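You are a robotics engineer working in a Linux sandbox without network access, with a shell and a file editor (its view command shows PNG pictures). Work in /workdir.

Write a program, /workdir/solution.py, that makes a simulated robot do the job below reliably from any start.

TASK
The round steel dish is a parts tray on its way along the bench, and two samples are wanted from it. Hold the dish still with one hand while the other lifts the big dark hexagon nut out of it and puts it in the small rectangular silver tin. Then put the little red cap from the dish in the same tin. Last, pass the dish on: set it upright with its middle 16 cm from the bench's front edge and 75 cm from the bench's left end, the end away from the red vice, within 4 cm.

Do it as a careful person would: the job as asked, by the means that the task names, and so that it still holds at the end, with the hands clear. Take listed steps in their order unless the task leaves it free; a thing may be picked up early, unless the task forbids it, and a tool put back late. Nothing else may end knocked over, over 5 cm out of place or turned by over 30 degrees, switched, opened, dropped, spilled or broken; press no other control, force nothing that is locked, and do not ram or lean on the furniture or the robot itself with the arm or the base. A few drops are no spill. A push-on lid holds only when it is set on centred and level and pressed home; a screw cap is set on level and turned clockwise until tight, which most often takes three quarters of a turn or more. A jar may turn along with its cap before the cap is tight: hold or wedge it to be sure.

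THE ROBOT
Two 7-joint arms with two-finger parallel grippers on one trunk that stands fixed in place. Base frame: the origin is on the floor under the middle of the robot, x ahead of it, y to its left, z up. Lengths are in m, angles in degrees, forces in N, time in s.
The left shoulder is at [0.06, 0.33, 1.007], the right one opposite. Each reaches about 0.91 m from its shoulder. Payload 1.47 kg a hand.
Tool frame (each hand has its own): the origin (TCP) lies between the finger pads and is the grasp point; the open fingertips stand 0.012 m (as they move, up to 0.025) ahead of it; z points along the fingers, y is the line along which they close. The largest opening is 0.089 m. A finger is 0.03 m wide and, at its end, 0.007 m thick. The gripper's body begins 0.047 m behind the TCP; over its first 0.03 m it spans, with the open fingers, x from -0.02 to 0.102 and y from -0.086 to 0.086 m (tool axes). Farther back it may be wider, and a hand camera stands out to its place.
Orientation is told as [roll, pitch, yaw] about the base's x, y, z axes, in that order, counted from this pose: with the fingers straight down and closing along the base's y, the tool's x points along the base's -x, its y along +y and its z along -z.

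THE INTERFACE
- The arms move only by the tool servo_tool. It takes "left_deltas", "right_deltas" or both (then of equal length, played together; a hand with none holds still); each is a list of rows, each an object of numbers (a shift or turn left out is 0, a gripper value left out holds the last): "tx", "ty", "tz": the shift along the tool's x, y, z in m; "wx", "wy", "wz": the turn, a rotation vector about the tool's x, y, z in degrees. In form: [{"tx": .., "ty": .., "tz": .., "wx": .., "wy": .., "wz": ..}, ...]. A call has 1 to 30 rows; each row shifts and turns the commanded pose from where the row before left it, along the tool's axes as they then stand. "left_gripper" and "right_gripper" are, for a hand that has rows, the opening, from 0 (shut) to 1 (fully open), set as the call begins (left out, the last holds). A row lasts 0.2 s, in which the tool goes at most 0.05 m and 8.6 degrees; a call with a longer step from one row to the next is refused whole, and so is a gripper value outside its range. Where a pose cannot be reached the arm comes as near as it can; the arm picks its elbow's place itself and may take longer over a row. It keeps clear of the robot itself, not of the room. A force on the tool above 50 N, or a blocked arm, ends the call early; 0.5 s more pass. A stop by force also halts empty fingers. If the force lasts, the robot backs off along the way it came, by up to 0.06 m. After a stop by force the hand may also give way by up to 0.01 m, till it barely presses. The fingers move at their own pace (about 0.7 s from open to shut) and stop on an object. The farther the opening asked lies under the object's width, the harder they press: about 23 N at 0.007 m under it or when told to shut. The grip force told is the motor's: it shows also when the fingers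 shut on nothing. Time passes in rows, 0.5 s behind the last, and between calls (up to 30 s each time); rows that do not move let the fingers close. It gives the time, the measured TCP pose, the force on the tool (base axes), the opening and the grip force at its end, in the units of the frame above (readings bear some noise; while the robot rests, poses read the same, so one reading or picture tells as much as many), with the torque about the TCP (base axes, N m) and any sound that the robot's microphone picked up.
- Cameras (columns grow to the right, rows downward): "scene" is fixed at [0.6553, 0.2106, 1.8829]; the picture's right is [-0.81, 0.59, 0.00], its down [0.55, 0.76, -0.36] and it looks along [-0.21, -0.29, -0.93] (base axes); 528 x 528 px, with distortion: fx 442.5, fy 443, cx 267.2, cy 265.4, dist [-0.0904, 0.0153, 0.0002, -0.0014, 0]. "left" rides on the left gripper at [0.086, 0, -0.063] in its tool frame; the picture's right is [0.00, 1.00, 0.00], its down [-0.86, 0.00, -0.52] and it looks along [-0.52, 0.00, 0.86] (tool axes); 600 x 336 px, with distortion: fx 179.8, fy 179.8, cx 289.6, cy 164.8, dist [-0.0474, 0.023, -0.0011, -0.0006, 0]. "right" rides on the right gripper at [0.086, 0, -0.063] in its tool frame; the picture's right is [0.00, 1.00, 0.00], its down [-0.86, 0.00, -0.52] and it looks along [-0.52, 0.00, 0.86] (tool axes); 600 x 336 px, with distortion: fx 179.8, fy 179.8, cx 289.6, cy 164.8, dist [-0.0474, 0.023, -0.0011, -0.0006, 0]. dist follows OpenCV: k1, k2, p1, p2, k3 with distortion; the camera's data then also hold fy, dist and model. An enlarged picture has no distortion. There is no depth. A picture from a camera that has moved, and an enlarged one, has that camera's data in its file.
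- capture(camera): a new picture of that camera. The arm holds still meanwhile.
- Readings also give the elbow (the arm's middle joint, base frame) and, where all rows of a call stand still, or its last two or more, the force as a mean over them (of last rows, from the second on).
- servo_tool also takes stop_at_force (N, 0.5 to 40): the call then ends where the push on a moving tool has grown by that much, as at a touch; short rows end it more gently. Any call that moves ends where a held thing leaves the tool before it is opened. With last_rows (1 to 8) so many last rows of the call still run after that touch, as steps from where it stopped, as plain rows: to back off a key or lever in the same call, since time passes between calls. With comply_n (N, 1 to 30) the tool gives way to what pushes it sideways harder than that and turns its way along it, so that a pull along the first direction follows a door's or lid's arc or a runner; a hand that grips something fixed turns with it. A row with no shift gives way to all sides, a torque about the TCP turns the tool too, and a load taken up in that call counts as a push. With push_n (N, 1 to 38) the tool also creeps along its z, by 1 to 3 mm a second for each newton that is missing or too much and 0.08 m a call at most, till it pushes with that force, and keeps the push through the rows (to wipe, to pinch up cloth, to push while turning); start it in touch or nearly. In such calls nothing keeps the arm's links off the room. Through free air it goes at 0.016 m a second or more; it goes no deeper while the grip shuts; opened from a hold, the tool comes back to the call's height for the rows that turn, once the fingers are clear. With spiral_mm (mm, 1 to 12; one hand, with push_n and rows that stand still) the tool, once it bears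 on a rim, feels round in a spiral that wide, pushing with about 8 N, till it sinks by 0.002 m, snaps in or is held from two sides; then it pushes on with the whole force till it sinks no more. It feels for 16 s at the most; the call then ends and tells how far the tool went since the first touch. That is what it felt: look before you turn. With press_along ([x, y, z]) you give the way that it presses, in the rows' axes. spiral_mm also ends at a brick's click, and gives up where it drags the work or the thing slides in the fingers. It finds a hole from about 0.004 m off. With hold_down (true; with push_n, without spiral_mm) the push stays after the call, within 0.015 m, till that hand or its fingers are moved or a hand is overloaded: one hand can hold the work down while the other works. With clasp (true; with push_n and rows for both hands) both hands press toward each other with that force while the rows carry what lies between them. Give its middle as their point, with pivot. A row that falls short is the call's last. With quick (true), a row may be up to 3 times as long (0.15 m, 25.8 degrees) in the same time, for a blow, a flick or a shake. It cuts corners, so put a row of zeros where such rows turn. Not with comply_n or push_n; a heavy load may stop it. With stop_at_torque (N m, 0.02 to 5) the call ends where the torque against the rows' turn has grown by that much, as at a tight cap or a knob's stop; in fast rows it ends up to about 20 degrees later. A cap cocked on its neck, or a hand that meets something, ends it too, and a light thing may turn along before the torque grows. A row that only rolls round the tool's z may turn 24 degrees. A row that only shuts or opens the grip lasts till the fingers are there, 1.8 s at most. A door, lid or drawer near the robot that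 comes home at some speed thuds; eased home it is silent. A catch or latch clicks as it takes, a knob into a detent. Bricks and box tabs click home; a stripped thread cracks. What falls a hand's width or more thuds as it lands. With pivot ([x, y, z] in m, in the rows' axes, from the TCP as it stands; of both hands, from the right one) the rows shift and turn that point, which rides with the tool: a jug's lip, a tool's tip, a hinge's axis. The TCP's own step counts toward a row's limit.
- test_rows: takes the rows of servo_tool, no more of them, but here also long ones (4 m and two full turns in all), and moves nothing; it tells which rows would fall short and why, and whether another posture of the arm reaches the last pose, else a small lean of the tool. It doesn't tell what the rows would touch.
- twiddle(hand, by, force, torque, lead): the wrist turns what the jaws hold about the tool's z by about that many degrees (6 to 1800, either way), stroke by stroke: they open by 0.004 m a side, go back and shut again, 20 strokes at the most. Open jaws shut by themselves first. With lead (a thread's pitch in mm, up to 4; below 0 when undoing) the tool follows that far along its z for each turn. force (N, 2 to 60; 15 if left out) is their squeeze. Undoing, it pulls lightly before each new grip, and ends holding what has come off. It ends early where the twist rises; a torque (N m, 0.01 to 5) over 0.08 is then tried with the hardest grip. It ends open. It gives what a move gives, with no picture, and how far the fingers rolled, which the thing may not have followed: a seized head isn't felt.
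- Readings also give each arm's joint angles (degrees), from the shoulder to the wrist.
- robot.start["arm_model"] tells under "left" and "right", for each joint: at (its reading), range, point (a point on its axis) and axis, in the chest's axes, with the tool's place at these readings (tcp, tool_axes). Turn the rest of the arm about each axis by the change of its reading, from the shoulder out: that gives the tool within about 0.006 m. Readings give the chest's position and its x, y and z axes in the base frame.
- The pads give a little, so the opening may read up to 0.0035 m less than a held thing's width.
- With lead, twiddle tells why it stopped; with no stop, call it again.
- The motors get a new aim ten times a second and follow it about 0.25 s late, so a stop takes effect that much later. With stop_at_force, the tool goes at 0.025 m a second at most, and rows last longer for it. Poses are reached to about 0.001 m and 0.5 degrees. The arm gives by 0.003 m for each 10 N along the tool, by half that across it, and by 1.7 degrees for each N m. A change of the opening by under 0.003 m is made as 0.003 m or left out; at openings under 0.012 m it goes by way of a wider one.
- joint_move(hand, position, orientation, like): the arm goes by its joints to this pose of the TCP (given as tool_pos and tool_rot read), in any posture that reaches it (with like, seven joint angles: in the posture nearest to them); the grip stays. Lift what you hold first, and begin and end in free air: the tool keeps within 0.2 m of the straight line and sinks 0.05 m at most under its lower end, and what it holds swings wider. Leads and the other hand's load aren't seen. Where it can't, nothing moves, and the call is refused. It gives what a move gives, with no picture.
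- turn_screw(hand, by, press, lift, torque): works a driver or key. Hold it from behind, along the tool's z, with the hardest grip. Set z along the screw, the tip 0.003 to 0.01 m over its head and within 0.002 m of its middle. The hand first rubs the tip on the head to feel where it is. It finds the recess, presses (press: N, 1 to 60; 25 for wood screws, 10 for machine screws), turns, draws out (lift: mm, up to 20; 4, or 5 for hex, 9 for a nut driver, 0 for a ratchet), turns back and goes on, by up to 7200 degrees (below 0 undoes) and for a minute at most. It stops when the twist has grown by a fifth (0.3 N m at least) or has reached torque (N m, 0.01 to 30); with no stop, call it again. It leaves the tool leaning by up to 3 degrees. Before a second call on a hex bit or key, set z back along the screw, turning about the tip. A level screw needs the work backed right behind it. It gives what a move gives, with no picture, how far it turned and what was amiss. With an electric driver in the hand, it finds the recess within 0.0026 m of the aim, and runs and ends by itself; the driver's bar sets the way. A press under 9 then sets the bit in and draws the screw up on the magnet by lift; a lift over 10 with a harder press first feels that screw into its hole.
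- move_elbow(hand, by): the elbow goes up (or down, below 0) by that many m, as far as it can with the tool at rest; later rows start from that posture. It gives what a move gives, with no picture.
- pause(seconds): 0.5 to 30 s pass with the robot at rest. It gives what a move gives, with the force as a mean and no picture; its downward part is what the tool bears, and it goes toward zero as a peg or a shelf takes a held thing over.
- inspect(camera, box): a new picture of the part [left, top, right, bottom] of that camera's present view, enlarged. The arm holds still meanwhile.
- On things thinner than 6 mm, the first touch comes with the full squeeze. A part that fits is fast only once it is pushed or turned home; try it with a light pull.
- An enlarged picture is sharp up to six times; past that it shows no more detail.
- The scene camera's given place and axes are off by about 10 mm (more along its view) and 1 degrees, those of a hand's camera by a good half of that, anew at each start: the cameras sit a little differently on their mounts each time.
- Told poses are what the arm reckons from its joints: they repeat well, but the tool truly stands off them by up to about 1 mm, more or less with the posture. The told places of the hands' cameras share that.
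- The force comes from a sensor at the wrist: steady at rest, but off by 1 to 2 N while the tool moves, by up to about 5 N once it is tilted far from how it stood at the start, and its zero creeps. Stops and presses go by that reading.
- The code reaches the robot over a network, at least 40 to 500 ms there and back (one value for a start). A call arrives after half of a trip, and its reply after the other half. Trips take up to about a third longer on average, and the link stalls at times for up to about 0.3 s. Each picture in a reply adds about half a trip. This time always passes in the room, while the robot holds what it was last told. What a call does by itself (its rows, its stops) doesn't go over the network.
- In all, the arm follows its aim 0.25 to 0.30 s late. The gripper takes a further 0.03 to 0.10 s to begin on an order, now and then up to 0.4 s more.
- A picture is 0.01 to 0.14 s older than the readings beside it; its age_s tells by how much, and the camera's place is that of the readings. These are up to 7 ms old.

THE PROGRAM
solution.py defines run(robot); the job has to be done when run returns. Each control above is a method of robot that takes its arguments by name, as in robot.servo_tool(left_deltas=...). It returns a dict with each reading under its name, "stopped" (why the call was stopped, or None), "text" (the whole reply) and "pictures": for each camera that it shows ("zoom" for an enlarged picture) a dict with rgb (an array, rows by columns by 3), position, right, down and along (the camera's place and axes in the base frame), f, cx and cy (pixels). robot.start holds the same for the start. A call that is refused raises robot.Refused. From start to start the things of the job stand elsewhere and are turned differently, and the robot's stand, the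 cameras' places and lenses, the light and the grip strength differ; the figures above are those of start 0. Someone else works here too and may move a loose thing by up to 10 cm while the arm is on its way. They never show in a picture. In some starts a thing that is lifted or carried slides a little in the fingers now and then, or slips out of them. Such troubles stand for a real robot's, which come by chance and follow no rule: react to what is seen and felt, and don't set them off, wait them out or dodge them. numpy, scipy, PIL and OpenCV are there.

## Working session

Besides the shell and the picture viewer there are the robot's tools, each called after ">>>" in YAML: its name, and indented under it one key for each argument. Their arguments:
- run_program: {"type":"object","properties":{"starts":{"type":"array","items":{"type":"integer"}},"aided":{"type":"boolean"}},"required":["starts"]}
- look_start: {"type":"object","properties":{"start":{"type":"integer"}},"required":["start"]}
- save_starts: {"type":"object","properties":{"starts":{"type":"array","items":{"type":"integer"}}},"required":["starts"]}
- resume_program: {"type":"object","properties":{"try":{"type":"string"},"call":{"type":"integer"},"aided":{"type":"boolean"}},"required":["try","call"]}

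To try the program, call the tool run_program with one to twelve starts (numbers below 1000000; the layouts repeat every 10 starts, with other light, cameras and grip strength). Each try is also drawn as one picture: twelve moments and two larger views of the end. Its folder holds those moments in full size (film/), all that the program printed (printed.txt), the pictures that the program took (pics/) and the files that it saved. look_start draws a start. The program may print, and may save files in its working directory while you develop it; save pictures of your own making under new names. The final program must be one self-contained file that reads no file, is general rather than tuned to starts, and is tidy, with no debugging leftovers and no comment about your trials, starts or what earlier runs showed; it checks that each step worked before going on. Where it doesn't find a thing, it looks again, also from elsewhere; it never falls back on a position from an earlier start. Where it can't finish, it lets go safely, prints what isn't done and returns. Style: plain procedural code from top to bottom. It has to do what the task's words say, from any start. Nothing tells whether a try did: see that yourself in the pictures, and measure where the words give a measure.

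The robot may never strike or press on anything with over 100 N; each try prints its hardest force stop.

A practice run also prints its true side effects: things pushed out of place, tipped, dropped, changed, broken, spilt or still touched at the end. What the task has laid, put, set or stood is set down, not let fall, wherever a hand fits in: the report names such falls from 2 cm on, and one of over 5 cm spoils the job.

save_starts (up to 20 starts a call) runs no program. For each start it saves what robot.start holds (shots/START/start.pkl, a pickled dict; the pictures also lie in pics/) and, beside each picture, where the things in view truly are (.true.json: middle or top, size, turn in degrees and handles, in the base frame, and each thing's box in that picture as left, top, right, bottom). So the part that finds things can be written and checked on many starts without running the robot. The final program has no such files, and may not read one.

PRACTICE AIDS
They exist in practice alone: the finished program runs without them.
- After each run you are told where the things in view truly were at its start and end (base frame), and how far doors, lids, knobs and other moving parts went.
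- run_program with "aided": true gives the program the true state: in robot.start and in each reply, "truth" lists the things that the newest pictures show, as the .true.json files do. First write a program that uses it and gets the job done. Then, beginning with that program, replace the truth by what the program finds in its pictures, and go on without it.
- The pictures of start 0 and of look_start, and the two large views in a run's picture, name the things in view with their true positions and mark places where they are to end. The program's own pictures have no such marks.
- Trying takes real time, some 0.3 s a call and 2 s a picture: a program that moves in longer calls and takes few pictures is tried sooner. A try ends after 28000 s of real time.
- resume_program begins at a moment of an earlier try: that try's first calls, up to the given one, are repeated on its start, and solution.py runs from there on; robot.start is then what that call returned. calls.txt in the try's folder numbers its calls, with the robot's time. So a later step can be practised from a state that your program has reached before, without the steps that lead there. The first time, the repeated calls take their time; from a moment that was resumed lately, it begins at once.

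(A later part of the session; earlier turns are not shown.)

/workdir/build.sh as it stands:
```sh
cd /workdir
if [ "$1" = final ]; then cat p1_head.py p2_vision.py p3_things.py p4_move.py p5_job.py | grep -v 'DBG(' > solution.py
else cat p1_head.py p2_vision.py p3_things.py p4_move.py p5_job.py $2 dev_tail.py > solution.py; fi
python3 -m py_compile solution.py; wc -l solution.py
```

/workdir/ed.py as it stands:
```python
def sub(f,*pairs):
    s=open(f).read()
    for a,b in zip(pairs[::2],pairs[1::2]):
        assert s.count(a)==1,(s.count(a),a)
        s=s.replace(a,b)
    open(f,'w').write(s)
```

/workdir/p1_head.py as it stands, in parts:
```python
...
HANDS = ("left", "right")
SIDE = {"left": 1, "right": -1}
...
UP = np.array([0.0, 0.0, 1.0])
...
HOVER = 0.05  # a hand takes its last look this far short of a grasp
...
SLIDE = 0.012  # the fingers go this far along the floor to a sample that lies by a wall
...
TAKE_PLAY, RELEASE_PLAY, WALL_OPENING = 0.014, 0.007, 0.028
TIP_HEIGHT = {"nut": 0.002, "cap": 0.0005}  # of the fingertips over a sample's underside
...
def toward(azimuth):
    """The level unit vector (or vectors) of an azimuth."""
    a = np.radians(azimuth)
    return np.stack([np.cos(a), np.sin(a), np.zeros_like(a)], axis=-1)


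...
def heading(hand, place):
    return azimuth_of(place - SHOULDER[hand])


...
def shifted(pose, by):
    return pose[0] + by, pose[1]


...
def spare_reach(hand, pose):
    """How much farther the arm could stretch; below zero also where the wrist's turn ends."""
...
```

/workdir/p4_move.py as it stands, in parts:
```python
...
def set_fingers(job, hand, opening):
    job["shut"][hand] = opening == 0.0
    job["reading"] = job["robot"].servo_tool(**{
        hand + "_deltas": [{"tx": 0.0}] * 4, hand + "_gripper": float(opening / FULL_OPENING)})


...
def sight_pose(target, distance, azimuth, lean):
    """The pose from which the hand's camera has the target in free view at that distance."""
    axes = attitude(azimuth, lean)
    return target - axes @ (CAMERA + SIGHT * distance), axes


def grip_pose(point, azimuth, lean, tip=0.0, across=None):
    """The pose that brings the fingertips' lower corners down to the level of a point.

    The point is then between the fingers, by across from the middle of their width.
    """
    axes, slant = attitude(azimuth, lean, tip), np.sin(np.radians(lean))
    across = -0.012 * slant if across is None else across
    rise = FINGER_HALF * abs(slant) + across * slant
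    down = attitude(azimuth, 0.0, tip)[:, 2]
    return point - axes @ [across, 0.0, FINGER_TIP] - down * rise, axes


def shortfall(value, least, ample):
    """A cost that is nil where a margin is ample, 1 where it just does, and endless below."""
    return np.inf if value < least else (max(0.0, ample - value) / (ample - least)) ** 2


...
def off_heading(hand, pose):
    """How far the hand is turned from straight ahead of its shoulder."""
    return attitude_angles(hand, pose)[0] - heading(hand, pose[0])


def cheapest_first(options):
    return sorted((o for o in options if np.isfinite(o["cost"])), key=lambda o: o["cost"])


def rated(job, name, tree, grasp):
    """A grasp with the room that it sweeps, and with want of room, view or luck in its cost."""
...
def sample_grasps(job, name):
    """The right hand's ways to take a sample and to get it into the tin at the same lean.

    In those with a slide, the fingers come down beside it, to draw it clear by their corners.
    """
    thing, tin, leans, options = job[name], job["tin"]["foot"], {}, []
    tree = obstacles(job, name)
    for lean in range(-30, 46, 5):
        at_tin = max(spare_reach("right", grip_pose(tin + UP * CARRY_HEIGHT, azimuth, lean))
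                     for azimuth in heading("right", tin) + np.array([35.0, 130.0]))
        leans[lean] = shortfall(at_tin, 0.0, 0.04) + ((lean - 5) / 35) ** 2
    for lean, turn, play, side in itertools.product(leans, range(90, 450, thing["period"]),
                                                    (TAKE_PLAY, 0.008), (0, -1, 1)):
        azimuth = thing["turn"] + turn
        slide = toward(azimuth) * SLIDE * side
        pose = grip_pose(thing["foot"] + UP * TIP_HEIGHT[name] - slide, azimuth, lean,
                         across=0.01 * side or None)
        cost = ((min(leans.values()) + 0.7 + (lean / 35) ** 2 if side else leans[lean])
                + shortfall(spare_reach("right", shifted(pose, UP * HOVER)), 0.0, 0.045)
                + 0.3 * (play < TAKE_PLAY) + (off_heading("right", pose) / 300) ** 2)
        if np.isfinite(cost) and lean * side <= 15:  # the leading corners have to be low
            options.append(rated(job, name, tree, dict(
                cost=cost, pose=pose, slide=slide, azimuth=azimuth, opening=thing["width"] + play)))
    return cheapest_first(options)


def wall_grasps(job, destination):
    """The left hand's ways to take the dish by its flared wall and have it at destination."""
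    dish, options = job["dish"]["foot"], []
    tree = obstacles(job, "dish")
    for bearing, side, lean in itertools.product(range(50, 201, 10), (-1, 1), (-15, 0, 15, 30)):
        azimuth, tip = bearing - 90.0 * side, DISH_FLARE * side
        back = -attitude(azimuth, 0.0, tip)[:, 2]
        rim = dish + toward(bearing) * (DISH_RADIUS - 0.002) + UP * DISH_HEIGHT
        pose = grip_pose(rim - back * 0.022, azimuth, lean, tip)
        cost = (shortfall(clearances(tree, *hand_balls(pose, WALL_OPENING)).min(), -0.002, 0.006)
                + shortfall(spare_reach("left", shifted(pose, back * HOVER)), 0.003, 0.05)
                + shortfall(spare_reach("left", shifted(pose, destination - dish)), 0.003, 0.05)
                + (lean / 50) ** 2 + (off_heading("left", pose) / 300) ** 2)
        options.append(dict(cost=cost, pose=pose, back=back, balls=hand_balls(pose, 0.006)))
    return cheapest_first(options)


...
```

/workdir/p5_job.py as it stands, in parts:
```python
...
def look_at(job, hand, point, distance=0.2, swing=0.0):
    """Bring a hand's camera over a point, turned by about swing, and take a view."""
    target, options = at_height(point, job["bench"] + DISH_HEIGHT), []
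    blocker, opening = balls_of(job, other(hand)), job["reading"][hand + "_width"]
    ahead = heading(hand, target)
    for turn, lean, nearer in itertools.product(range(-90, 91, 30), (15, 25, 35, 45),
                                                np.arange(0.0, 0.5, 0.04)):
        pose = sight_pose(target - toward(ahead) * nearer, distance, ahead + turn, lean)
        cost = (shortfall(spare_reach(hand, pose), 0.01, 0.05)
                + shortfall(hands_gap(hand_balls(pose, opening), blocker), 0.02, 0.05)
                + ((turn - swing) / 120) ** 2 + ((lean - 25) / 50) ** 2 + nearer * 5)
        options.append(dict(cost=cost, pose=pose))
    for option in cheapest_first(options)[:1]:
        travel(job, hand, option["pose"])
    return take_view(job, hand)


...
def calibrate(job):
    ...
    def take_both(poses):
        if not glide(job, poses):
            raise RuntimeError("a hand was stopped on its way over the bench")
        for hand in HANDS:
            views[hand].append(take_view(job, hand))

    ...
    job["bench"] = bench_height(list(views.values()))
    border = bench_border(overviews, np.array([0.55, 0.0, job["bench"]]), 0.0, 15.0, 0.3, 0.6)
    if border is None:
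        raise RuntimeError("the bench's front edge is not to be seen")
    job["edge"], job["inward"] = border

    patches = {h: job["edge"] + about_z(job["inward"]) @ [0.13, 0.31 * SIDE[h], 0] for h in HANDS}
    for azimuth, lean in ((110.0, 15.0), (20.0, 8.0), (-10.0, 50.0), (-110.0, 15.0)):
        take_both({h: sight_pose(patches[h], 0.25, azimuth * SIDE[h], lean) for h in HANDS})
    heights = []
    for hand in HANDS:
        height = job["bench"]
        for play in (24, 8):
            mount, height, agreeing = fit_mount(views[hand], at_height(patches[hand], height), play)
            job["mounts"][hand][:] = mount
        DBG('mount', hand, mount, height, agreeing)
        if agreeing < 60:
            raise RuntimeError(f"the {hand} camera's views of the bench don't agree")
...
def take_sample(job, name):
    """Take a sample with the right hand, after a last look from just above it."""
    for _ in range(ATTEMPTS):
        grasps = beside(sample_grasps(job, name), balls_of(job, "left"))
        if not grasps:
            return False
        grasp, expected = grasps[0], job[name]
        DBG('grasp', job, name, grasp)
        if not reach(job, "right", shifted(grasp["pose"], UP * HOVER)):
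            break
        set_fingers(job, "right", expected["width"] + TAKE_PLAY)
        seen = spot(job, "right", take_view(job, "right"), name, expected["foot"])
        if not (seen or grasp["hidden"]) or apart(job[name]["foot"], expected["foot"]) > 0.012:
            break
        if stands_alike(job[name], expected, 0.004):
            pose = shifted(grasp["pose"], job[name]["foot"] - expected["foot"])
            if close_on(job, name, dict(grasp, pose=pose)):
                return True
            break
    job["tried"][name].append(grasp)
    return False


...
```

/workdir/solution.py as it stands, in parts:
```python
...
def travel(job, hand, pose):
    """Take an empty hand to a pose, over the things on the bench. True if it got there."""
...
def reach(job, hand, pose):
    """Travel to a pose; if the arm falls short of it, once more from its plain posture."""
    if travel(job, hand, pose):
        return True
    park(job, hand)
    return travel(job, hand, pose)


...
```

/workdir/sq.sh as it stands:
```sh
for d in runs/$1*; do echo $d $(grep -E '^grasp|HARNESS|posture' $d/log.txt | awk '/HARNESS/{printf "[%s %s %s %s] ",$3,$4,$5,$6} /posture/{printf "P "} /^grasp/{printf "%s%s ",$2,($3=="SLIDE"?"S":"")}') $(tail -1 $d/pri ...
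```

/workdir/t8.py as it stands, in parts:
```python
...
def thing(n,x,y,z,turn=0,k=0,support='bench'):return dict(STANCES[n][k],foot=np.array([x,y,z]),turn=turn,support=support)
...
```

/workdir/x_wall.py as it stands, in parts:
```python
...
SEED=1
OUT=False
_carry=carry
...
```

```bash
cd /workdir && python3 - <<'EOF'
from ed import sub
s=open('p4_move.py').read()
a=s.index('    for lean, turn, play, side in itertools.product(leans');b=s.index('def wall_grasps')
new='''    turns = range(0, 360, min(thing["period"], 30))
    for lean, turn, play, side in itertools.product(leans, turns, (TAKE_PLAY, 0.008), (0, -1, 1)):
        # A grip to carry by lies on the flats; in a slide, the leading corners have to be low.
        if (turn % thing["period"] and not side) or lean * side > 15:
            continue
        azimuth = thing["turn"] + turn + 90.0
        opening = np.ptp(thing["outline"][0] @ toward(turn)) + play
        slide = toward(azimuth) * SLIDE * side
        pose = grip_pose(thing["foot"] + UP * TIP_HEIGHT[name] - slide, azimuth, lean,
                         across=0.01 * side or None)
        cost = ((min(leans.values()) + 0.7 + (lean / 35) ** 2 if side else leans[lean])
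                + shortfall(spare_reach("right", shifted(pose, UP * HOVER)), 0.0, 0.045)
                + 0.3 * (play < TAKE_PLAY) + (off_heading("right", pose) / 300) ** 2)
        if np.isfinite(cost):
            options.append(rated(job, name, tree, dict(
                cost=cost, pose=pose, slide=slide, azimuth=azimuth, opening=opening)))
    return cheapest_first(options)


'''
open('p4_move.py','w').write(s[:a]+new+s[b:])
sub('p4_move.py','''def grip_pose(''','''def within_reach(hand, pose):
    """The pose, drawn a little toward the shoulder if the arm would be at full stretch."""
    lacking = np.clip(0.025 - spare_reach(hand, pose), 0.0, 0.06)
    return shifted(pose, -toward(heading(hand, pose[0])) * lacking)


def grip_pose(''')
sub('p5_job.py','''        take_both({h: sight_pose(patches[h], 0.25, azimuth * SIDE[h], lean) for h in HANDS})
''','''        take_both({h: within_reach(h, sight_pose(patches[h], 0.25, azimuth * SIDE[h], lean))
                   for h in HANDS})
''',
'''set_fingers(job, "right", expected["width"] + TAKE_PLAY)''','''set_fingers(job, "right", max(grasp["opening"], expected["width"] + TAKE_PLAY))''')
sub('x_wall.py','OUT=False','OUT=True')
EOF
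python3 t3.py | tail -10 | cut -c1-150; bash build.sh dev x_wall.py
```

```text
0 hold [-20.  15.  20.] 0.49 | nut [30. 20.] c0.38/0.14 g0.017 -> 29 gap 0.0057 r 0.219 [ 0.02 -0.  ] | cap [60. 15.] c0.12/0.12 g-0.042 -> 29 gap 0.0
1 hold [-110.   15.  -20.] 0.54 | nut [90. 20.] c0.39/0.02 g0.022 -> 23 gap 0.0058 r 0.164 [ 0.02 -0.  ] | cap [-15.  10.] c0.05/0.05 g-0.034 -> 23 ga
2 hold [-110.   15.  -20.] 0.33 | nut [90. 15.] c0.19/0.00 g0.021 -> -9 gap 0.0057 r 0.267 [-0.02  0.  ] | cap [-30.   5.] c0.04/0.04 g-0.050 -> -9 ga
3 hold [40. 15. 20.] 0.33 | nut [90. 15.] c0.18/0.00 g0.021 -> 75 gap 0.0059 r 0.077 [-0.02  0.  ] | cap [-30.   5.] c0.04/0.04 g-0.055 -> 65 gap 0.00
4 hold [-20.  15.  20.] 0.63 | nut [30. 20.] c0.38/0.10 g0.017 -> -65 gap 0.0059 r 0.041 [-0.02 -0.  ] | cap [-15.  15.] c0.11/0.11 g-0.014 -> -65 gap
5 hold [40. 15. 20.] 0.33 | nut [90. 15.] c0.18/0.00 g0.021 -> 4 gap 0.0058 r 0.270 [-0.02  0.  ] | cap [-30.   5.] c0.04/0.04 g-0.055 -> 4 gap 0.0086
6 hold [40. 15. 20.] 0.32 | nut [90. 15.] c0.18/0.00 g0.021 -> 91 gap 0.0060 r 0.096 [-0.02 -0.  ] | cap [-30.   5.] c0.05/0.05 g-0.055 -> -89 gap 0.0
7 hold [-20.  15.  20.] 0.63 | nut [30. 20.] c0.38/0.08 g0.017 -> -68 gap 0.0058 r 0.153 [-0.02  0.  ] | cap [60. 10.] c0.09/0.09 g-0.043 -> -68 gap 0
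8 hold [-110.   15.  -20.] 0.33 | nut [90. 15.] c0.18/0.00 g0.021 -> 66 gap 0.0058 r 0.147 [-0.02  0.  ] | cap [-30.   5.] c0.04/0.04 g-0.050 -> 56 ga
9 hold [-20.  15.  20.] 0.63 | nut [30. 20.] c0.38/0.08 g0.017 -> 59 gap 0.0056 r 0.124 [ 0.02 -0.  ] | cap [60. 10.] c0.09/0.09 g-0.043 -> 59 gap 0.0
1272 solution.py
```

>>> run_program:
  starts: [90,91,92,93,94,95,96,97]
  aided: true

```text
start 90: the program ran to its end; ended at 258 s after 131 calls; force stops 0; side effects: none; picture: runs/028_start90/film.png
truly, at the start (base frame, m): steel parts dish middle [0.68, 0.0, 0.951], turned -90.0 degrees; head nut middle [0.688, -0.012, 0.954], turned -90.0 degrees; small rocker cover middle [0.582, -0.343, 0.95], turned 116.0 degrees; dust cap middle [0.655, 0.02, 0.951], turned -90.0 degrees; workbench front edge top [0.645, 0.05, 0.93], turned -90.0 degrees
truly, at the end (base frame, m): steel parts dish middle [0.682, 0.24, 0.951], turned -88.0 degrees; head nut middle [0.603, -0.334, 0.944], turned -92.0 degrees; small rocker cover middle [0.582, -0.343, 0.95], turned 116.0 degrees; dust cap middle [0.57, -0.348, 0.941], turned -33.0 degrees; workbench front edge top [0.645, 0.05, 0.93], turned -90.0 degrees; spanner drawer middle [0.672, -0.285, 0.8], slid to 0.0 (shut 0.0, open 0.34); wire brush middle [0.821, 0.34, 0.948], turned -87.0 degrees
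truly, parts that move: spanner drawer slides from 0 (shut) to 340 (open) mm: 0 at the start, 0 to 0 on the way, 0 at the end
The cap slipped out of the fingers; looking for it.
Done: the nut and the cap are in the tin, and the dish is passed on.

start 91: the program ran to its end; ended at 244 s after 107 calls; force stops 0; side effects: none; picture: runs/028_start91/film.png
truly, at the start (base frame, m): steel parts dish middle [0.68, -0.1, 0.951], turned -90.0 degrees; head nut middle [0.688, -0.112, 0.954], turned -90.0 degrees; small rocker cover middle [0.609, -0.501, 0.95], turned 114.0 degrees; dust cap middle [0.655, -0.08, 0.951], turned -90.0 degrees; workbench front edge top [0.645, -0.05, 0.93], turned -90.0 degrees
truly, at the end (base frame, m): steel parts dish middle [0.685, 0.124, 0.951], turned -85.0 degrees; head nut middle [0.628, -0.494, 0.944], turned -158.0 degrees; small rocker cover middle [0.609, -0.501, 0.95], turned 114.0 degrees; dust cap middle [0.594, -0.509, 0.941], turned -66.0 degrees; workbench front edge top [0.645, -0.05, 0.93], turned -90.0 degrees; spanner drawer middle [0.671, -0.385, 0.8], slid to 0.0 (shut 0.0, open 0.34)
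truly, parts that move: spanner drawer slides from 0 (shut) to 340 (open) mm: 0 at the start, 0 to 0 on the way, 0 at the end; lamp switch turns from -12 (shut) to 12 (open) degrees: 12 at the start, 12 to 12 on the way, 12 at the end; socket drawer slides from 0 (shut) to 340 (open) mm: 0 at the start, 0 to 0 on the way, 0 at the end
The cap slipped out of the fingers; looking for it.
Done: the nut and the cap are in the tin, and the dish is passed on.

start 92: the program ran to its end; ended at 277 s after 161 calls; force stops 0; side effects: none; picture: runs/028_start92/film.png
truly, at the start (base frame, m): steel parts dish middle [0.58, -0.1, 0.951], turned -90.0 degrees; head nut middle [0.588, -0.112, 0.954], turned -90.0 degrees; small rocker cover middle [0.51, -0.399, 0.95], turned -94.0 degrees; dust cap middle [0.555, -0.08, 0.951], turned -90.0 degrees; workbench front edge top [0.545, -0.05, 0.93], turned -90.0 degrees
truly, at the end (base frame, m): steel parts dish middle [0.583, 0.13, 0.951], turned -91.0 degrees; head nut middle [0.493, -0.399, 0.944], turned 172.0 degrees; small rocker cover middle [0.51, -0.399, 0.95], turned -94.0 degrees; dust cap middle [0.527, -0.406, 0.941], turned 171.0 degrees; workbench front edge top [0.545, -0.05, 0.93], turned -90.0 degrees; wire brush middle [0.721, 0.24, 0.948], turned -87.0 degrees; rubber mallet middle [0.746, -0.1, 0.959], turned -86.0 degrees; inlet valve middle [0.775, -0.53, 1.024], turned -90.0 degrees
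truly, parts that move: spanner drawer slides from 0 (shut) to 340 (open) mm: 0 at the start, 0 to 0 on the way, 0 at the end; gauge plunger slides from 0 (shut) to 10 (open) mm: 2 at the start, 2 to 2 on the way, 2 at the end; lamp switch turns from -12 (shut) to 12 (open) degrees: 12 at the start, 12 to 12 on the way, 12 at the end; reel drum turns from 0 (shut) to 360 (open) degrees: -0 at the start, -0 to -0 on the way, -0 at the end
The cap slipped out of the fingers; looking for it.
Done: the nut and the cap are in the tin, and the dish is passed on.

start 93: the program ran to its end; ended at 327 s after 175 calls; force stops 0; side effects: none; picture: runs/028_start93/film.png
truly, at the start (base frame, m): steel parts dish middle [0.63, -0.05, 0.951], turned -90.0 degrees; head nut middle [0.638, -0.062, 0.954], turned -90.0 degrees; small rocker cover middle [0.677, -0.388, 0.95], turned -17.0 degrees; dust cap middle [0.605, -0.03, 0.951], turned -90.0 degrees; workbench front edge top [0.595, 0.0, 0.93], turned -90.0 degrees
truly, at the end (base frame, m): steel parts dish middle [0.632, 0.187, 0.951], turned -89.0 degrees; head nut middle [0.673, -0.398, 0.944], turned -156.0 degrees; small rocker cover middle [0.677, -0.388, 0.95], turned -17.0 degrees; dust cap middle [0.681, -0.359, 0.941], turned -17.0 degrees; workbench front edge top [0.595, 0.0, 0.93], turned -90.0 degrees; spanner drawer middle [0.622, -0.335, 0.8], slid to 0.0 (shut 0.0, open 0.34); wire brush middle [0.771, 0.29, 0.948], turned -87.0 degrees; rubber mallet middle [0.795, -0.05, 0.959], turned -86.0 degrees
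truly, parts that move: spanner drawer slides from 0 (shut) to 340 (open) mm: 0 at the start, 0 to 0 on the way, 0 at the end; gauge plunger slides from 0 (shut) to 10 (open) mm: 2 at the start, 2 to 2 on the way, 2 at the end
The nut slipped out of the fingers; looking for it.
The cap slipped out of the fingers; looking for it.
Done: the nut and the cap are in the tin, and the dish is passed on.

start 94: the program ran to its end; ended at 282 s after 159 calls; force stops 0; side effects: none; picture: runs/028_start94/film.png
truly, at the start (base frame, m): steel parts dish middle [0.68, -0.05, 0.951], turned -90.0 degrees; head nut middle [0.688, -0.062, 0.954], turned -90.0 degrees; small rocker cover middle [0.73, -0.514, 0.95], turned 25.0 degrees; dust cap middle [0.655, -0.03, 0.951], turned -90.0 degrees; workbench front edge top [0.645, 0.0, 0.93], turned -90.0 degrees
truly, at the end (base frame, m): steel parts dish middle [0.682, 0.187, 0.951], turned -89.0 degrees; head nut middle [0.735, -0.523, 0.944], turned -115.0 degrees; small rocker cover middle [0.73, -0.513, 0.95], turned 25.0 degrees; dust cap middle [0.717, -0.497, 0.941], turned -172.0 degrees; workbench front edge top [0.645, 0.0, 0.93], turned -90.0 degrees; spanner drawer middle [0.672, -0.335, 0.8], slid to 0.0 (shut 0.0, open 0.34); wire brush middle [0.821, 0.29, 0.948], turned -87.0 degrees
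truly, parts that move: spanner drawer slides from 0 (shut) to 340 (open) mm: 0 at the start, 0 to 0 on the way, 0 at the end; socket drawer slides from 0 (shut) to 340 (open) mm: 0 at the start, 0 to 0 on the way, 0 at the end
The nut slipped out of the fingers; looking for it.
The cap slipped out of the fingers; looking for it.
Done: the nut and the cap are in the tin, and the dish is passed on.

start 95: the program ran to its end; ended at 244 s after 120 calls; force stops 0; side effects: dust cap on the floor; picture: runs/028_start95/film.png
truly, at the start (base frame, m): steel parts dish middle [0.63, -0.05, 0.951], turned -90.0 degrees; head nut middle [0.638, -0.062, 0.954], turned -90.0 degrees; small rocker cover middle [0.548, -0.381, 0.95], turned 91.0 degrees; dust cap middle [0.605, -0.03, 0.951], turned -90.0 degrees; workbench front edge top [0.595, 0.0, 0.93], turned -90.0 degrees
truly, at the end (base frame, m): 
truly, parts that move: spanner drawer slides from 0 (shut) to 340 (open) mm: 0 at the start, 0 to 0 on the way, 0 at the end; gauge plunger slides from 0 (shut) to 10 (open) mm: 2 at the start, 2 to 2 on the way, 2 at the end
The nut slipped out of the fingers; looking for it.
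The cap slipped out of the fingers; looking for it.
Not done: the cap into the tin, the dish to its new place (the cap is nowhere to be seen).

start 96: the program ran to its end; ended at 206 s after 107 calls; force stops 0; side effects: none; picture: runs/028_start96/film.png
truly, at the start (base frame, m): steel parts dish middle [0.58, 0.0, 0.951], turned -90.0 degrees; head nut middle [0.588, -0.012, 0.954], turned -90.0 degrees; small rocker cover middle [0.642, -0.324, 0.95], turned 0.0 degrees; dust cap middle [0.555, 0.02, 0.951], turned -90.0 degrees; workbench front edge top [0.545, 0.05, 0.93], turned -90.0 degrees
truly, at the end (base frame, m): steel parts dish middle [0.582, 0.236, 0.951], turned -89.0 degrees; head nut middle [0.642, -0.315, 0.944], turned -150.0 degrees; small rocker cover middle [0.642, -0.324, 0.95], turned 0.0 degrees; dust cap middle [0.641, -0.35, 0.941], turned -164.0 degrees; workbench front edge top [0.545, 0.05, 0.93], turned -90.0 degrees; wire brush middle [0.721, 0.34, 0.948], turned -87.0 degrees; inlet valve middle [0.775, -0.43, 1.024], turned -90.0 degrees; rubber mallet middle [0.745, 0.0, 0.959], turned -86.0 degrees; exhaust valve middle [0.775, -0.52, 1.024], turned -90.0 degrees
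truly, parts that move: spanner drawer slides from 0 (shut) to 340 (open) mm: 0 at the start, 0 to 0 on the way, 0 at the end
The cap slipped out of the fingers; looking for it.
Done: the nut and the cap are in the tin, and the dish is passed on.

start 97: the program ran to its end; ended at 219 s after 105 calls; force stops 0; side effects: none; picture: runs/028_start97/film.png
truly, at the start (base frame, m): steel parts dish middle [0.68, -0.05, 0.951], turned -90.0 degrees; head nut middle [0.688, -0.062, 0.954], turned -90.0 degrees; small rocker cover middle [0.619, -0.413, 0.95], turned -160.0 degrees; dust cap middle [0.655, -0.03, 0.951], turned -90.0 degrees; workbench front edge top [0.645, 0.0, 0.93], turned -90.0 degrees
truly, at the end (base frame, m): steel parts dish middle [0.686, 0.184, 0.951], turned -82.0 degrees; head nut middle [0.627, -0.431, 0.944], turned 172.0 degrees; small rocker cover middle [0.619, -0.413, 0.95], turned -160.0 degrees; dust cap middle [0.611, -0.392, 0.941], turned 154.0 degrees; workbench front edge top [0.645, 0.0, 0.93], turned -90.0 degrees; spanner drawer middle [0.672, -0.335, 0.8], slid to 0.0 (shut 0.0, open 0.34); wire brush middle [0.821, 0.29, 0.948], turned -87.0 degrees
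truly, parts that move: spanner drawer slides from 0 (shut) to 340 (open) mm: 0 at the start, 0 to 0 on the way, 0 at the end; socket drawer slides from 0 (shut) to 340 (open) mm: 0 at the start, 0 to 0 on the way, 0 at the end
The cap slipped out of the fingers; looking for it.
Done: the nut and the cap are in the tin, and the dish is passed on.
```

```bash
cd /workdir && bash sq.sh 028; grep -h ^mount runs/028*/log.txt | awk '{printf "%s/%s ", $(NF-1), $NF}'
```

```text
runs/028_start90 nut cap [drop cap -40 50] capS P P cap Done
runs/028_start91 P nut cap [drop cap -30 50] cap P Done
runs/028_start92 P nut cap [drop cap -11 0] cap cap cap capS cap Done
runs/028_start93 nut [drop nut -112 0] nutS nutS nut cap [drop cap -129 50] capS capS cap Done
runs/028_start94 nut [drop nut -155 0] nut cap cap cap [drop cap -37 0] capS cap Done
runs/028_start95 nut [drop nut -116 0] nut cap cap [drop cap -158 50] P Not
runs/028_start96 nut cap [drop cap -71 50] cap Done
runs/028_start97 nut cap [drop cap -73 50] cap Done
0.9288/1248 0.9293/1367 0.9297/1189 0.9302/1449 0.9291/1205 0.9287/997 0.9289/1342 0.9296/1208 0.9290/1450 0.9299/1558 0.9289/1368 0.9293/1258 0.9296/970 0.9293/981 0.9302/1338 0.9292/1174 
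```

```bash
cd /workdir && for s in 92 94; do echo == $s; awk '/grasp cap/{f=1} f' runs/028_start$s/log.txt | grep -E 'see cap|grasp|right.* 0\.9[567][0-9] |^!' | sed 's/ J [-0-9 ]*|//; s/stopped in row \([0-9]*\) (\([a-z]*\) hand): the force on the tool changed by as much as/STOP\1/' | cut -c1-105 | head -$((s==92?30:10)); done; grep -h posture runs/028_start9[01]/log.txt | cut -c1-140
```

```text
== 92
grasp cap  -30 5 0 cost 0.04 gap 0.283 left 0.0279 [0.0, 0.6, -0.3]
  see cap #26 0.554 -0.082 0.943 0.0 15 dish 1.00 ok err -0 -1 tilt 0
  glide right 0.553 -0.081 0.969 -30 5 0 e 0.7 w 0.0292 F -0.7 -0.8 2.5  t 144.8
! HARNESS drop cap -11 0
  see cap #27 0.724 -0.095 0.929 0.0 15 bench 1.00 ok err 1 0 tilt 90
grasp cap  15 15 0 cost 0.09 gap 0.381 left 0.0279 [0.3, 0.5, 0.0]
  see cap #28 0.721 -0.096 0.929 0.0 15 bench 1.00 ok err -2 -1 tilt 90
! glide right 0.717 -0.097 0.957 15 15 0 e 23.1 w 0.0288 F -0.2 0.2 0.4 STOP5  t 166.7
  see cap #29 0.724 -0.095 0.929 0.0 15 bench 1.00 ok err 1 0 tilt 90
grasp cap  45 15 0 cost 0.30 gap 0.403 left 0.0279 [0.0, 0.7, -0.1]
  see cap #30 0.722 -0.096 0.929 0.0 15 bench 1.00 ok err -1 -1 tilt 90
! glide right 0.719 -0.098 0.957 45 15 0 e 25.5 w 0.0288 F -1.2 0.2 0.8 STOP5  t 179.8
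  see cap #31 0.724 -0.095 0.929 0.0 15 bench 1.00 ok err 1 0 tilt 90
grasp cap  -15 20 0 cost 0.50 gap 0.334 left 0.0279 [-0.1, 0.7, -0.1]
  see cap #32 0.721 -0.096 0.929 0.0 15 bench 1.00 ok err -2 -1 tilt 90
! glide right 0.716 -0.095 0.958 -15 20 0 e 20.1 w 0.0288 F -1.3 0.2 2.4 STOP6  t 193.2
  glide right 0.716 -0.094 0.979 -15 20 0 e 1.2 w 0.0288 F -1.0 0.4 0.4  t 194.2
  see cap #33 0.724 -0.095 0.929 0.0 15 bench 1.00 ok err 1 0 tilt 90
grasp cap SLIDE 15 10 0 cost 0.80 gap 0.378 left 0.0279 [0.0, 0.6, -0.3]
  see cap #34 0.722 -0.096 0.929 0.0 15 bench 1.00 ok err -1 -1 tilt 90
  glide right 0.696 -0.103 0.956 15 10 0 e 0.9 w 0.0288 F 0.1 0.3 0.0  t 207.3
  glide right 0.696 -0.103 0.958 15 10 0 e 0.4 w 0.0288 F 0.2 0.2 -0.4  t 208.3
  glide right 0.708 -0.100 0.958 15 10 0 e 0.4 w 0.0288 F 0.1 0.1 -0.4  t 210.2
  glide right 0.685 -0.106 0.959 15 10 0 e 0.4 w 0.0151 F 0.2 0.1 -0.2  t 213.6
  see cap #35 0.705 -0.104 0.929 0.0 15 bench 1.00 ok err 1 -1 tilt 88
grasp cap  75 20 0 cost 0.67 gap 0.399 left 0.0279 [0.0, 0.5, -0.3]
  see cap #36 0.705 -0.105 0.929 0.0 15 bench 1.00 ok err 1 -2 tilt 88
! glide right 0.703 -0.109 0.958 75 20 0 e 0.9 w 0.0292 F -0.1 0.3 0.4 STOP9  t 229.2
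  glide right 0.704 -0.109 0.959 75 20 0 e 0.2 w 0.0292 F 0.2 0.4 0.0  t 230.2
  glide right 0.525 -0.407 0.964 -9 20 0 e 0.9 w 0.0128 F -0.4 0.5 0.8  t 242.3
== 94
grasp cap  -15 15 0 cost 0.13 gap 0.261 left 0.0281 [-0.1, 0.1, 0.6]
  see cap #28 0.656 -0.029 0.943 0.0 15 dish 1.00 ok err 0 2 tilt 0
grasp cap  -15 15 0 cost 0.17 gap 0.262 left 0.0281 [-0.3, 0.2, 0.4]
  see cap #29 0.656 -0.029 0.943 0.0 15 dish 1.00 ok err 0 2 tilt 0
  glide right 0.653 -0.028 0.972 -15 15 0 e 1.5 w 0.0283 F -0.2 -0.8 3.1  t 159.3
  see cap #30 0.684 -0.073 0.943 0.0 15 dish 1.00 ok err 0 1 tilt 0
grasp cap  15 15 0 cost 0.25 gap 0.342 left 0.0281 [-0.2, 0.0, 0.3]
  see cap #31 0.684 -0.072 0.943 0.0 15 dish 1.00 ok err 0 2 tilt 0
  glide right 0.681 -0.073 0.972 15 15 0 e 1.4 w 0.0288 F 0.0 -0.5 2.4  t 178.6
! HARNESS drop cap -37 0
! posture right [ 28.  54.  -2.  38.  24.  69. -50.] [27.4, 56.0, 0.4, 31.6, 22.1, 72.3, -50.6] 166.8 None
! posture right [ 27.  52.   2.  40.  20.  67. -49.] [25.6, 55.2, 6.3, 33.6, 17.2, 70.8, -49.6] 188.7 None
! posture right [  0. -40.   0. 130.   0.  70.   0.] [1.2, -38.1, 3.4, 129.9, 0.4, 68.3, 4.0] 61.6 None
! posture right [  0. -40.   0. 130.   0.  70.   0.] [0.7, -37.7, 3.7, 129.5, 0.7, 68.7, 3.8] 210.9 None
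```

```bash
cd /workdir && bash build.sh final && grep -nE 'DBG|truth|open\(|pickle' solution.py; awk 'length>100{print "long",NR}' solution.py; python3 -m pyflakes solution.py 2>&1 | head; sed -n '/^def make_room/,/^def carry(/p;/^def move_sample/,/^def lower_dish/p;/^def let_go/,$p' solution.py
```

```text
1195 solution.py
python3.13: No module named pyflakes
def make_room(job, balls):
    """Take the empty right hand aside if it is near where the left one has to work."""
    if hands_gap(balls, balls_of(job, "right")) < 0.1:
        travel(job, "right", shifted(pose_of(job, "right"), np.array([-0.04, -0.14, 0.01])))


def take_dish(job, grasp):
    """Close the left hand on the dish's wall. False if the dish isn't there any more."""
    if grasp is None:
        raise RuntimeError("the hands can't get at the dish")
    expected = job["dish"]["foot"]
    hover = shifted(grasp["pose"], grasp["back"] * HOVER)
    make_room(job, hand_balls(hover, WALL_OPENING))
    if not (reach(job, "left", hover)
            and spot(job, "left", take_view(job, "left"), "dish", expected)
            and apart(job["dish"]["foot"], expected) < 0.008):
        return False
    note(job, "dish", dict(job["dish"], foot=expected))
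    glide(job, {"left": grasp["pose"]}, pace=0.006, stop_at_force=5.0)
    job["hold"] = grasp
    if short_of(job, "left", grasp["pose"]) < 0.005:
        set_fingers(job, "left", 0.0)
        if is_gripping(job, "left") and job["reading"]["left_width"] < 0.012:
            return True
    release_dish(job)
    return False


def release_dish(job):
    """Let go of the dish, if the left hand is at it, and draw back along its wall."""
    grasp = job.pop("hold", None)
    if grasp:
        set_fingers(job, "left", WALL_OPENING)
        glide(job, {"left": shifted(pose_of(job, "left"), grasp["back"] * HOVER)}, pace=0.012)


def hold_dish_still(job):
    """Have the left hand hold the dish so that the right hand can get at the nut."""
    for _ in range(ATTEMPTS):
        if take_dish(job, holding_grasp(job)):
            return
        park(job, "left")
        for name in ("dish",) + SAMPLES:
            find(job, "right", name, job[name]["foot"])
    raise RuntimeError("the left hand got no hold on the dish")


def draw_clear(job, slide):
    """Slide the open right fingers up to a sample, pinch it and draw it back along the floor."""
    start = shifted(pose_of(job, "right"), UP * 0.0015)
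    glide(job, {"right": start})
    glide(job, {"right": shifted(start, slide)}, pace=0.003, stop_at_force=4.0)
    set_fingers(job, "right", 0.0)
    glide(job, {"right": shifted(start, UP * 0.001 - slide)}, pace=0.005)


def close_on(job, name, grasp):
    """Lower the right hand into a grasp and shut it; back out unless it feels the sample."""
    thing, pose = job[name], grasp["pose"]
    if grasp["opening"] < job["reading"]["right_width"] - 0.003:
        set_fingers(job, "right", grasp["opening"])
    glide(job, {"right": shifted(pose, UP * 0.035)}, pace=0.01)
    if not glide(job, {"right": pose}, pace=0.005, stop_at_force=4.0):
        glide(job, {"right": shifted(pose_of(job, "right"), UP * 0.001)})
    if short_of(job, "right", pose) < 0.006:
        if grasp["slide"].any():
            draw_clear(job, grasp["slide"])
        else:
            set_fingers(job, "right", 0.0)
            if abs(job["reading"]["right_width"] - thing["width"]) < 0.0055:
                job["taken"] = pose_of(job, "right")
                job["carry_z"] = job["taken"][0][2] - thing["foot"][2] + job["bench"] + CARRY_HEIGHT
                return True
        set_fingers(job, "right", grasp["opening"])
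    glide(job, {"right": shifted(pose, UP * HOVER)}, pace=0.012)
    return False


def take_sample(job, name):
    """Take a sample with the right hand, after a last look from just above it."""
    for _ in range(ATTEMPTS):
        grasps = beside(sample_grasps(job, name), balls_of(job, "left"))
        if not grasps:
            return False
        grasp, expected = grasps[0], job[name]
        if not reach(job, "right", shifted(grasp["pose"], UP * HOVER)):
            break
        set_fingers(job, "right", max(grasp["opening"], expected["width"] + TAKE_PLAY))
        seen = spot(job, "right", take_view(job, "right"), name, expected["foot"])
        if not (seen or grasp["hidden"]) or apart(job[name]["foot"], expected["foot"]) > 0.012:
            break
        if stands_alike(job[name], expected, 0.004):
            pose = shifted(grasp["pose"], job[name]["foot"] - expected["foot"])
            if close_on(job, name, dict(grasp, pose=pose)):
                return True
            break
    job["tried"][name].append(grasp)
    return False


def carry(job, pose, pace=0.025):
def move_sample(job, name):
    """Bring a sample into the tin, and see it lie there."""
    for _ in range(ATTEMPTS):
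        if job[name]["support"] == "tin":
            return
        if name == "nut" and job[name]["support"] == "dish":
            hold_dish_still(job)
        sought = {name: job[name]["foot"]}
        if take_sample(job, name):
            carry_to_tin(job, name)
            if is_gripping(job, "right"):  # the tin is gone, or this grip doesn't get into it
                put_back(job)
                sought = {"tin": job["tin"]["foot"], **sought}
            else:
                if job["shut"]["right"]:
                    print(f"The {name} slipped out of the fingers; looking for it.")
                place, axes = pose_of(job, "right")
                sought[name] = at_height(place + axes[:, 2] * FINGER_TIP, job["bench"] + TIN_FLOOR)
            del job[name]
        if "hold" in job:
            make_room(job, balls_of(job, "left"))
            release_dish(job)
            park(job, "left")
        for thing, near in sought.items():
            find(job, "right", thing, near)
    if job[name]["support"] != "tin":
        raise RuntimeError(f"the right hand gets no lasting hold of the {name}")


def lower_dish(job):
def let_go(job):
    """Set down what the hands still hold, and take them clear."""
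    if "taken" in job and is_gripping(job, "right"):
        put_back(job)
    if "hold" in job and is_gripping(job, "left"):
        lower_dish(job)
    release_dish(job)
    if "bench" in job:
        for hand in ("right", "left"):
            park(job, hand)


def run(robot):
    job = dict(robot=robot, reading=robot.start, shut=dict.fromkeys(HANDS, False),
               mounts={hand: np.zeros(6) for hand in HANDS}, tried={name: [] for name in SAMPLES})
    to_do = ["the nut into the tin", "the cap into the tin", "the dish to its new place"]
    try:
        survey(job)
        move_sample(job, "nut")
        to_do.pop(0)
        move_sample(job, "cap")
        to_do.pop(0)
        park(job, "right")
        pass_dish_on(job)
        print("Done: the nut and the cap are in the tin, and the dish is passed on.")
    except (RuntimeError, robot.Refused) as trouble:
        print(f"Not done: {', '.join(to_do)} ({trouble}).")
    with contextlib.suppress(robot.Refused):
        let_go(job)
```

```bash
cd /workdir && python3 - <<'EOF'
from ed import sub
sub('p5_job.py','        travel(job, hand, option["pose"])','        reach(job, hand, option["pose"])',
'''"""Lower the right hand into a grasp and shut it; back out unless it feels the sample."""''',
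'''"""Lower the right hand into a grasp. True if it ends holding the sample; else it backs out."""''')
EOF
bash build.sh final; awk 'length>100{print "long",NR}' solution.py; cp solution.py my/final_v2.py
```

```text
1195 solution.py
```

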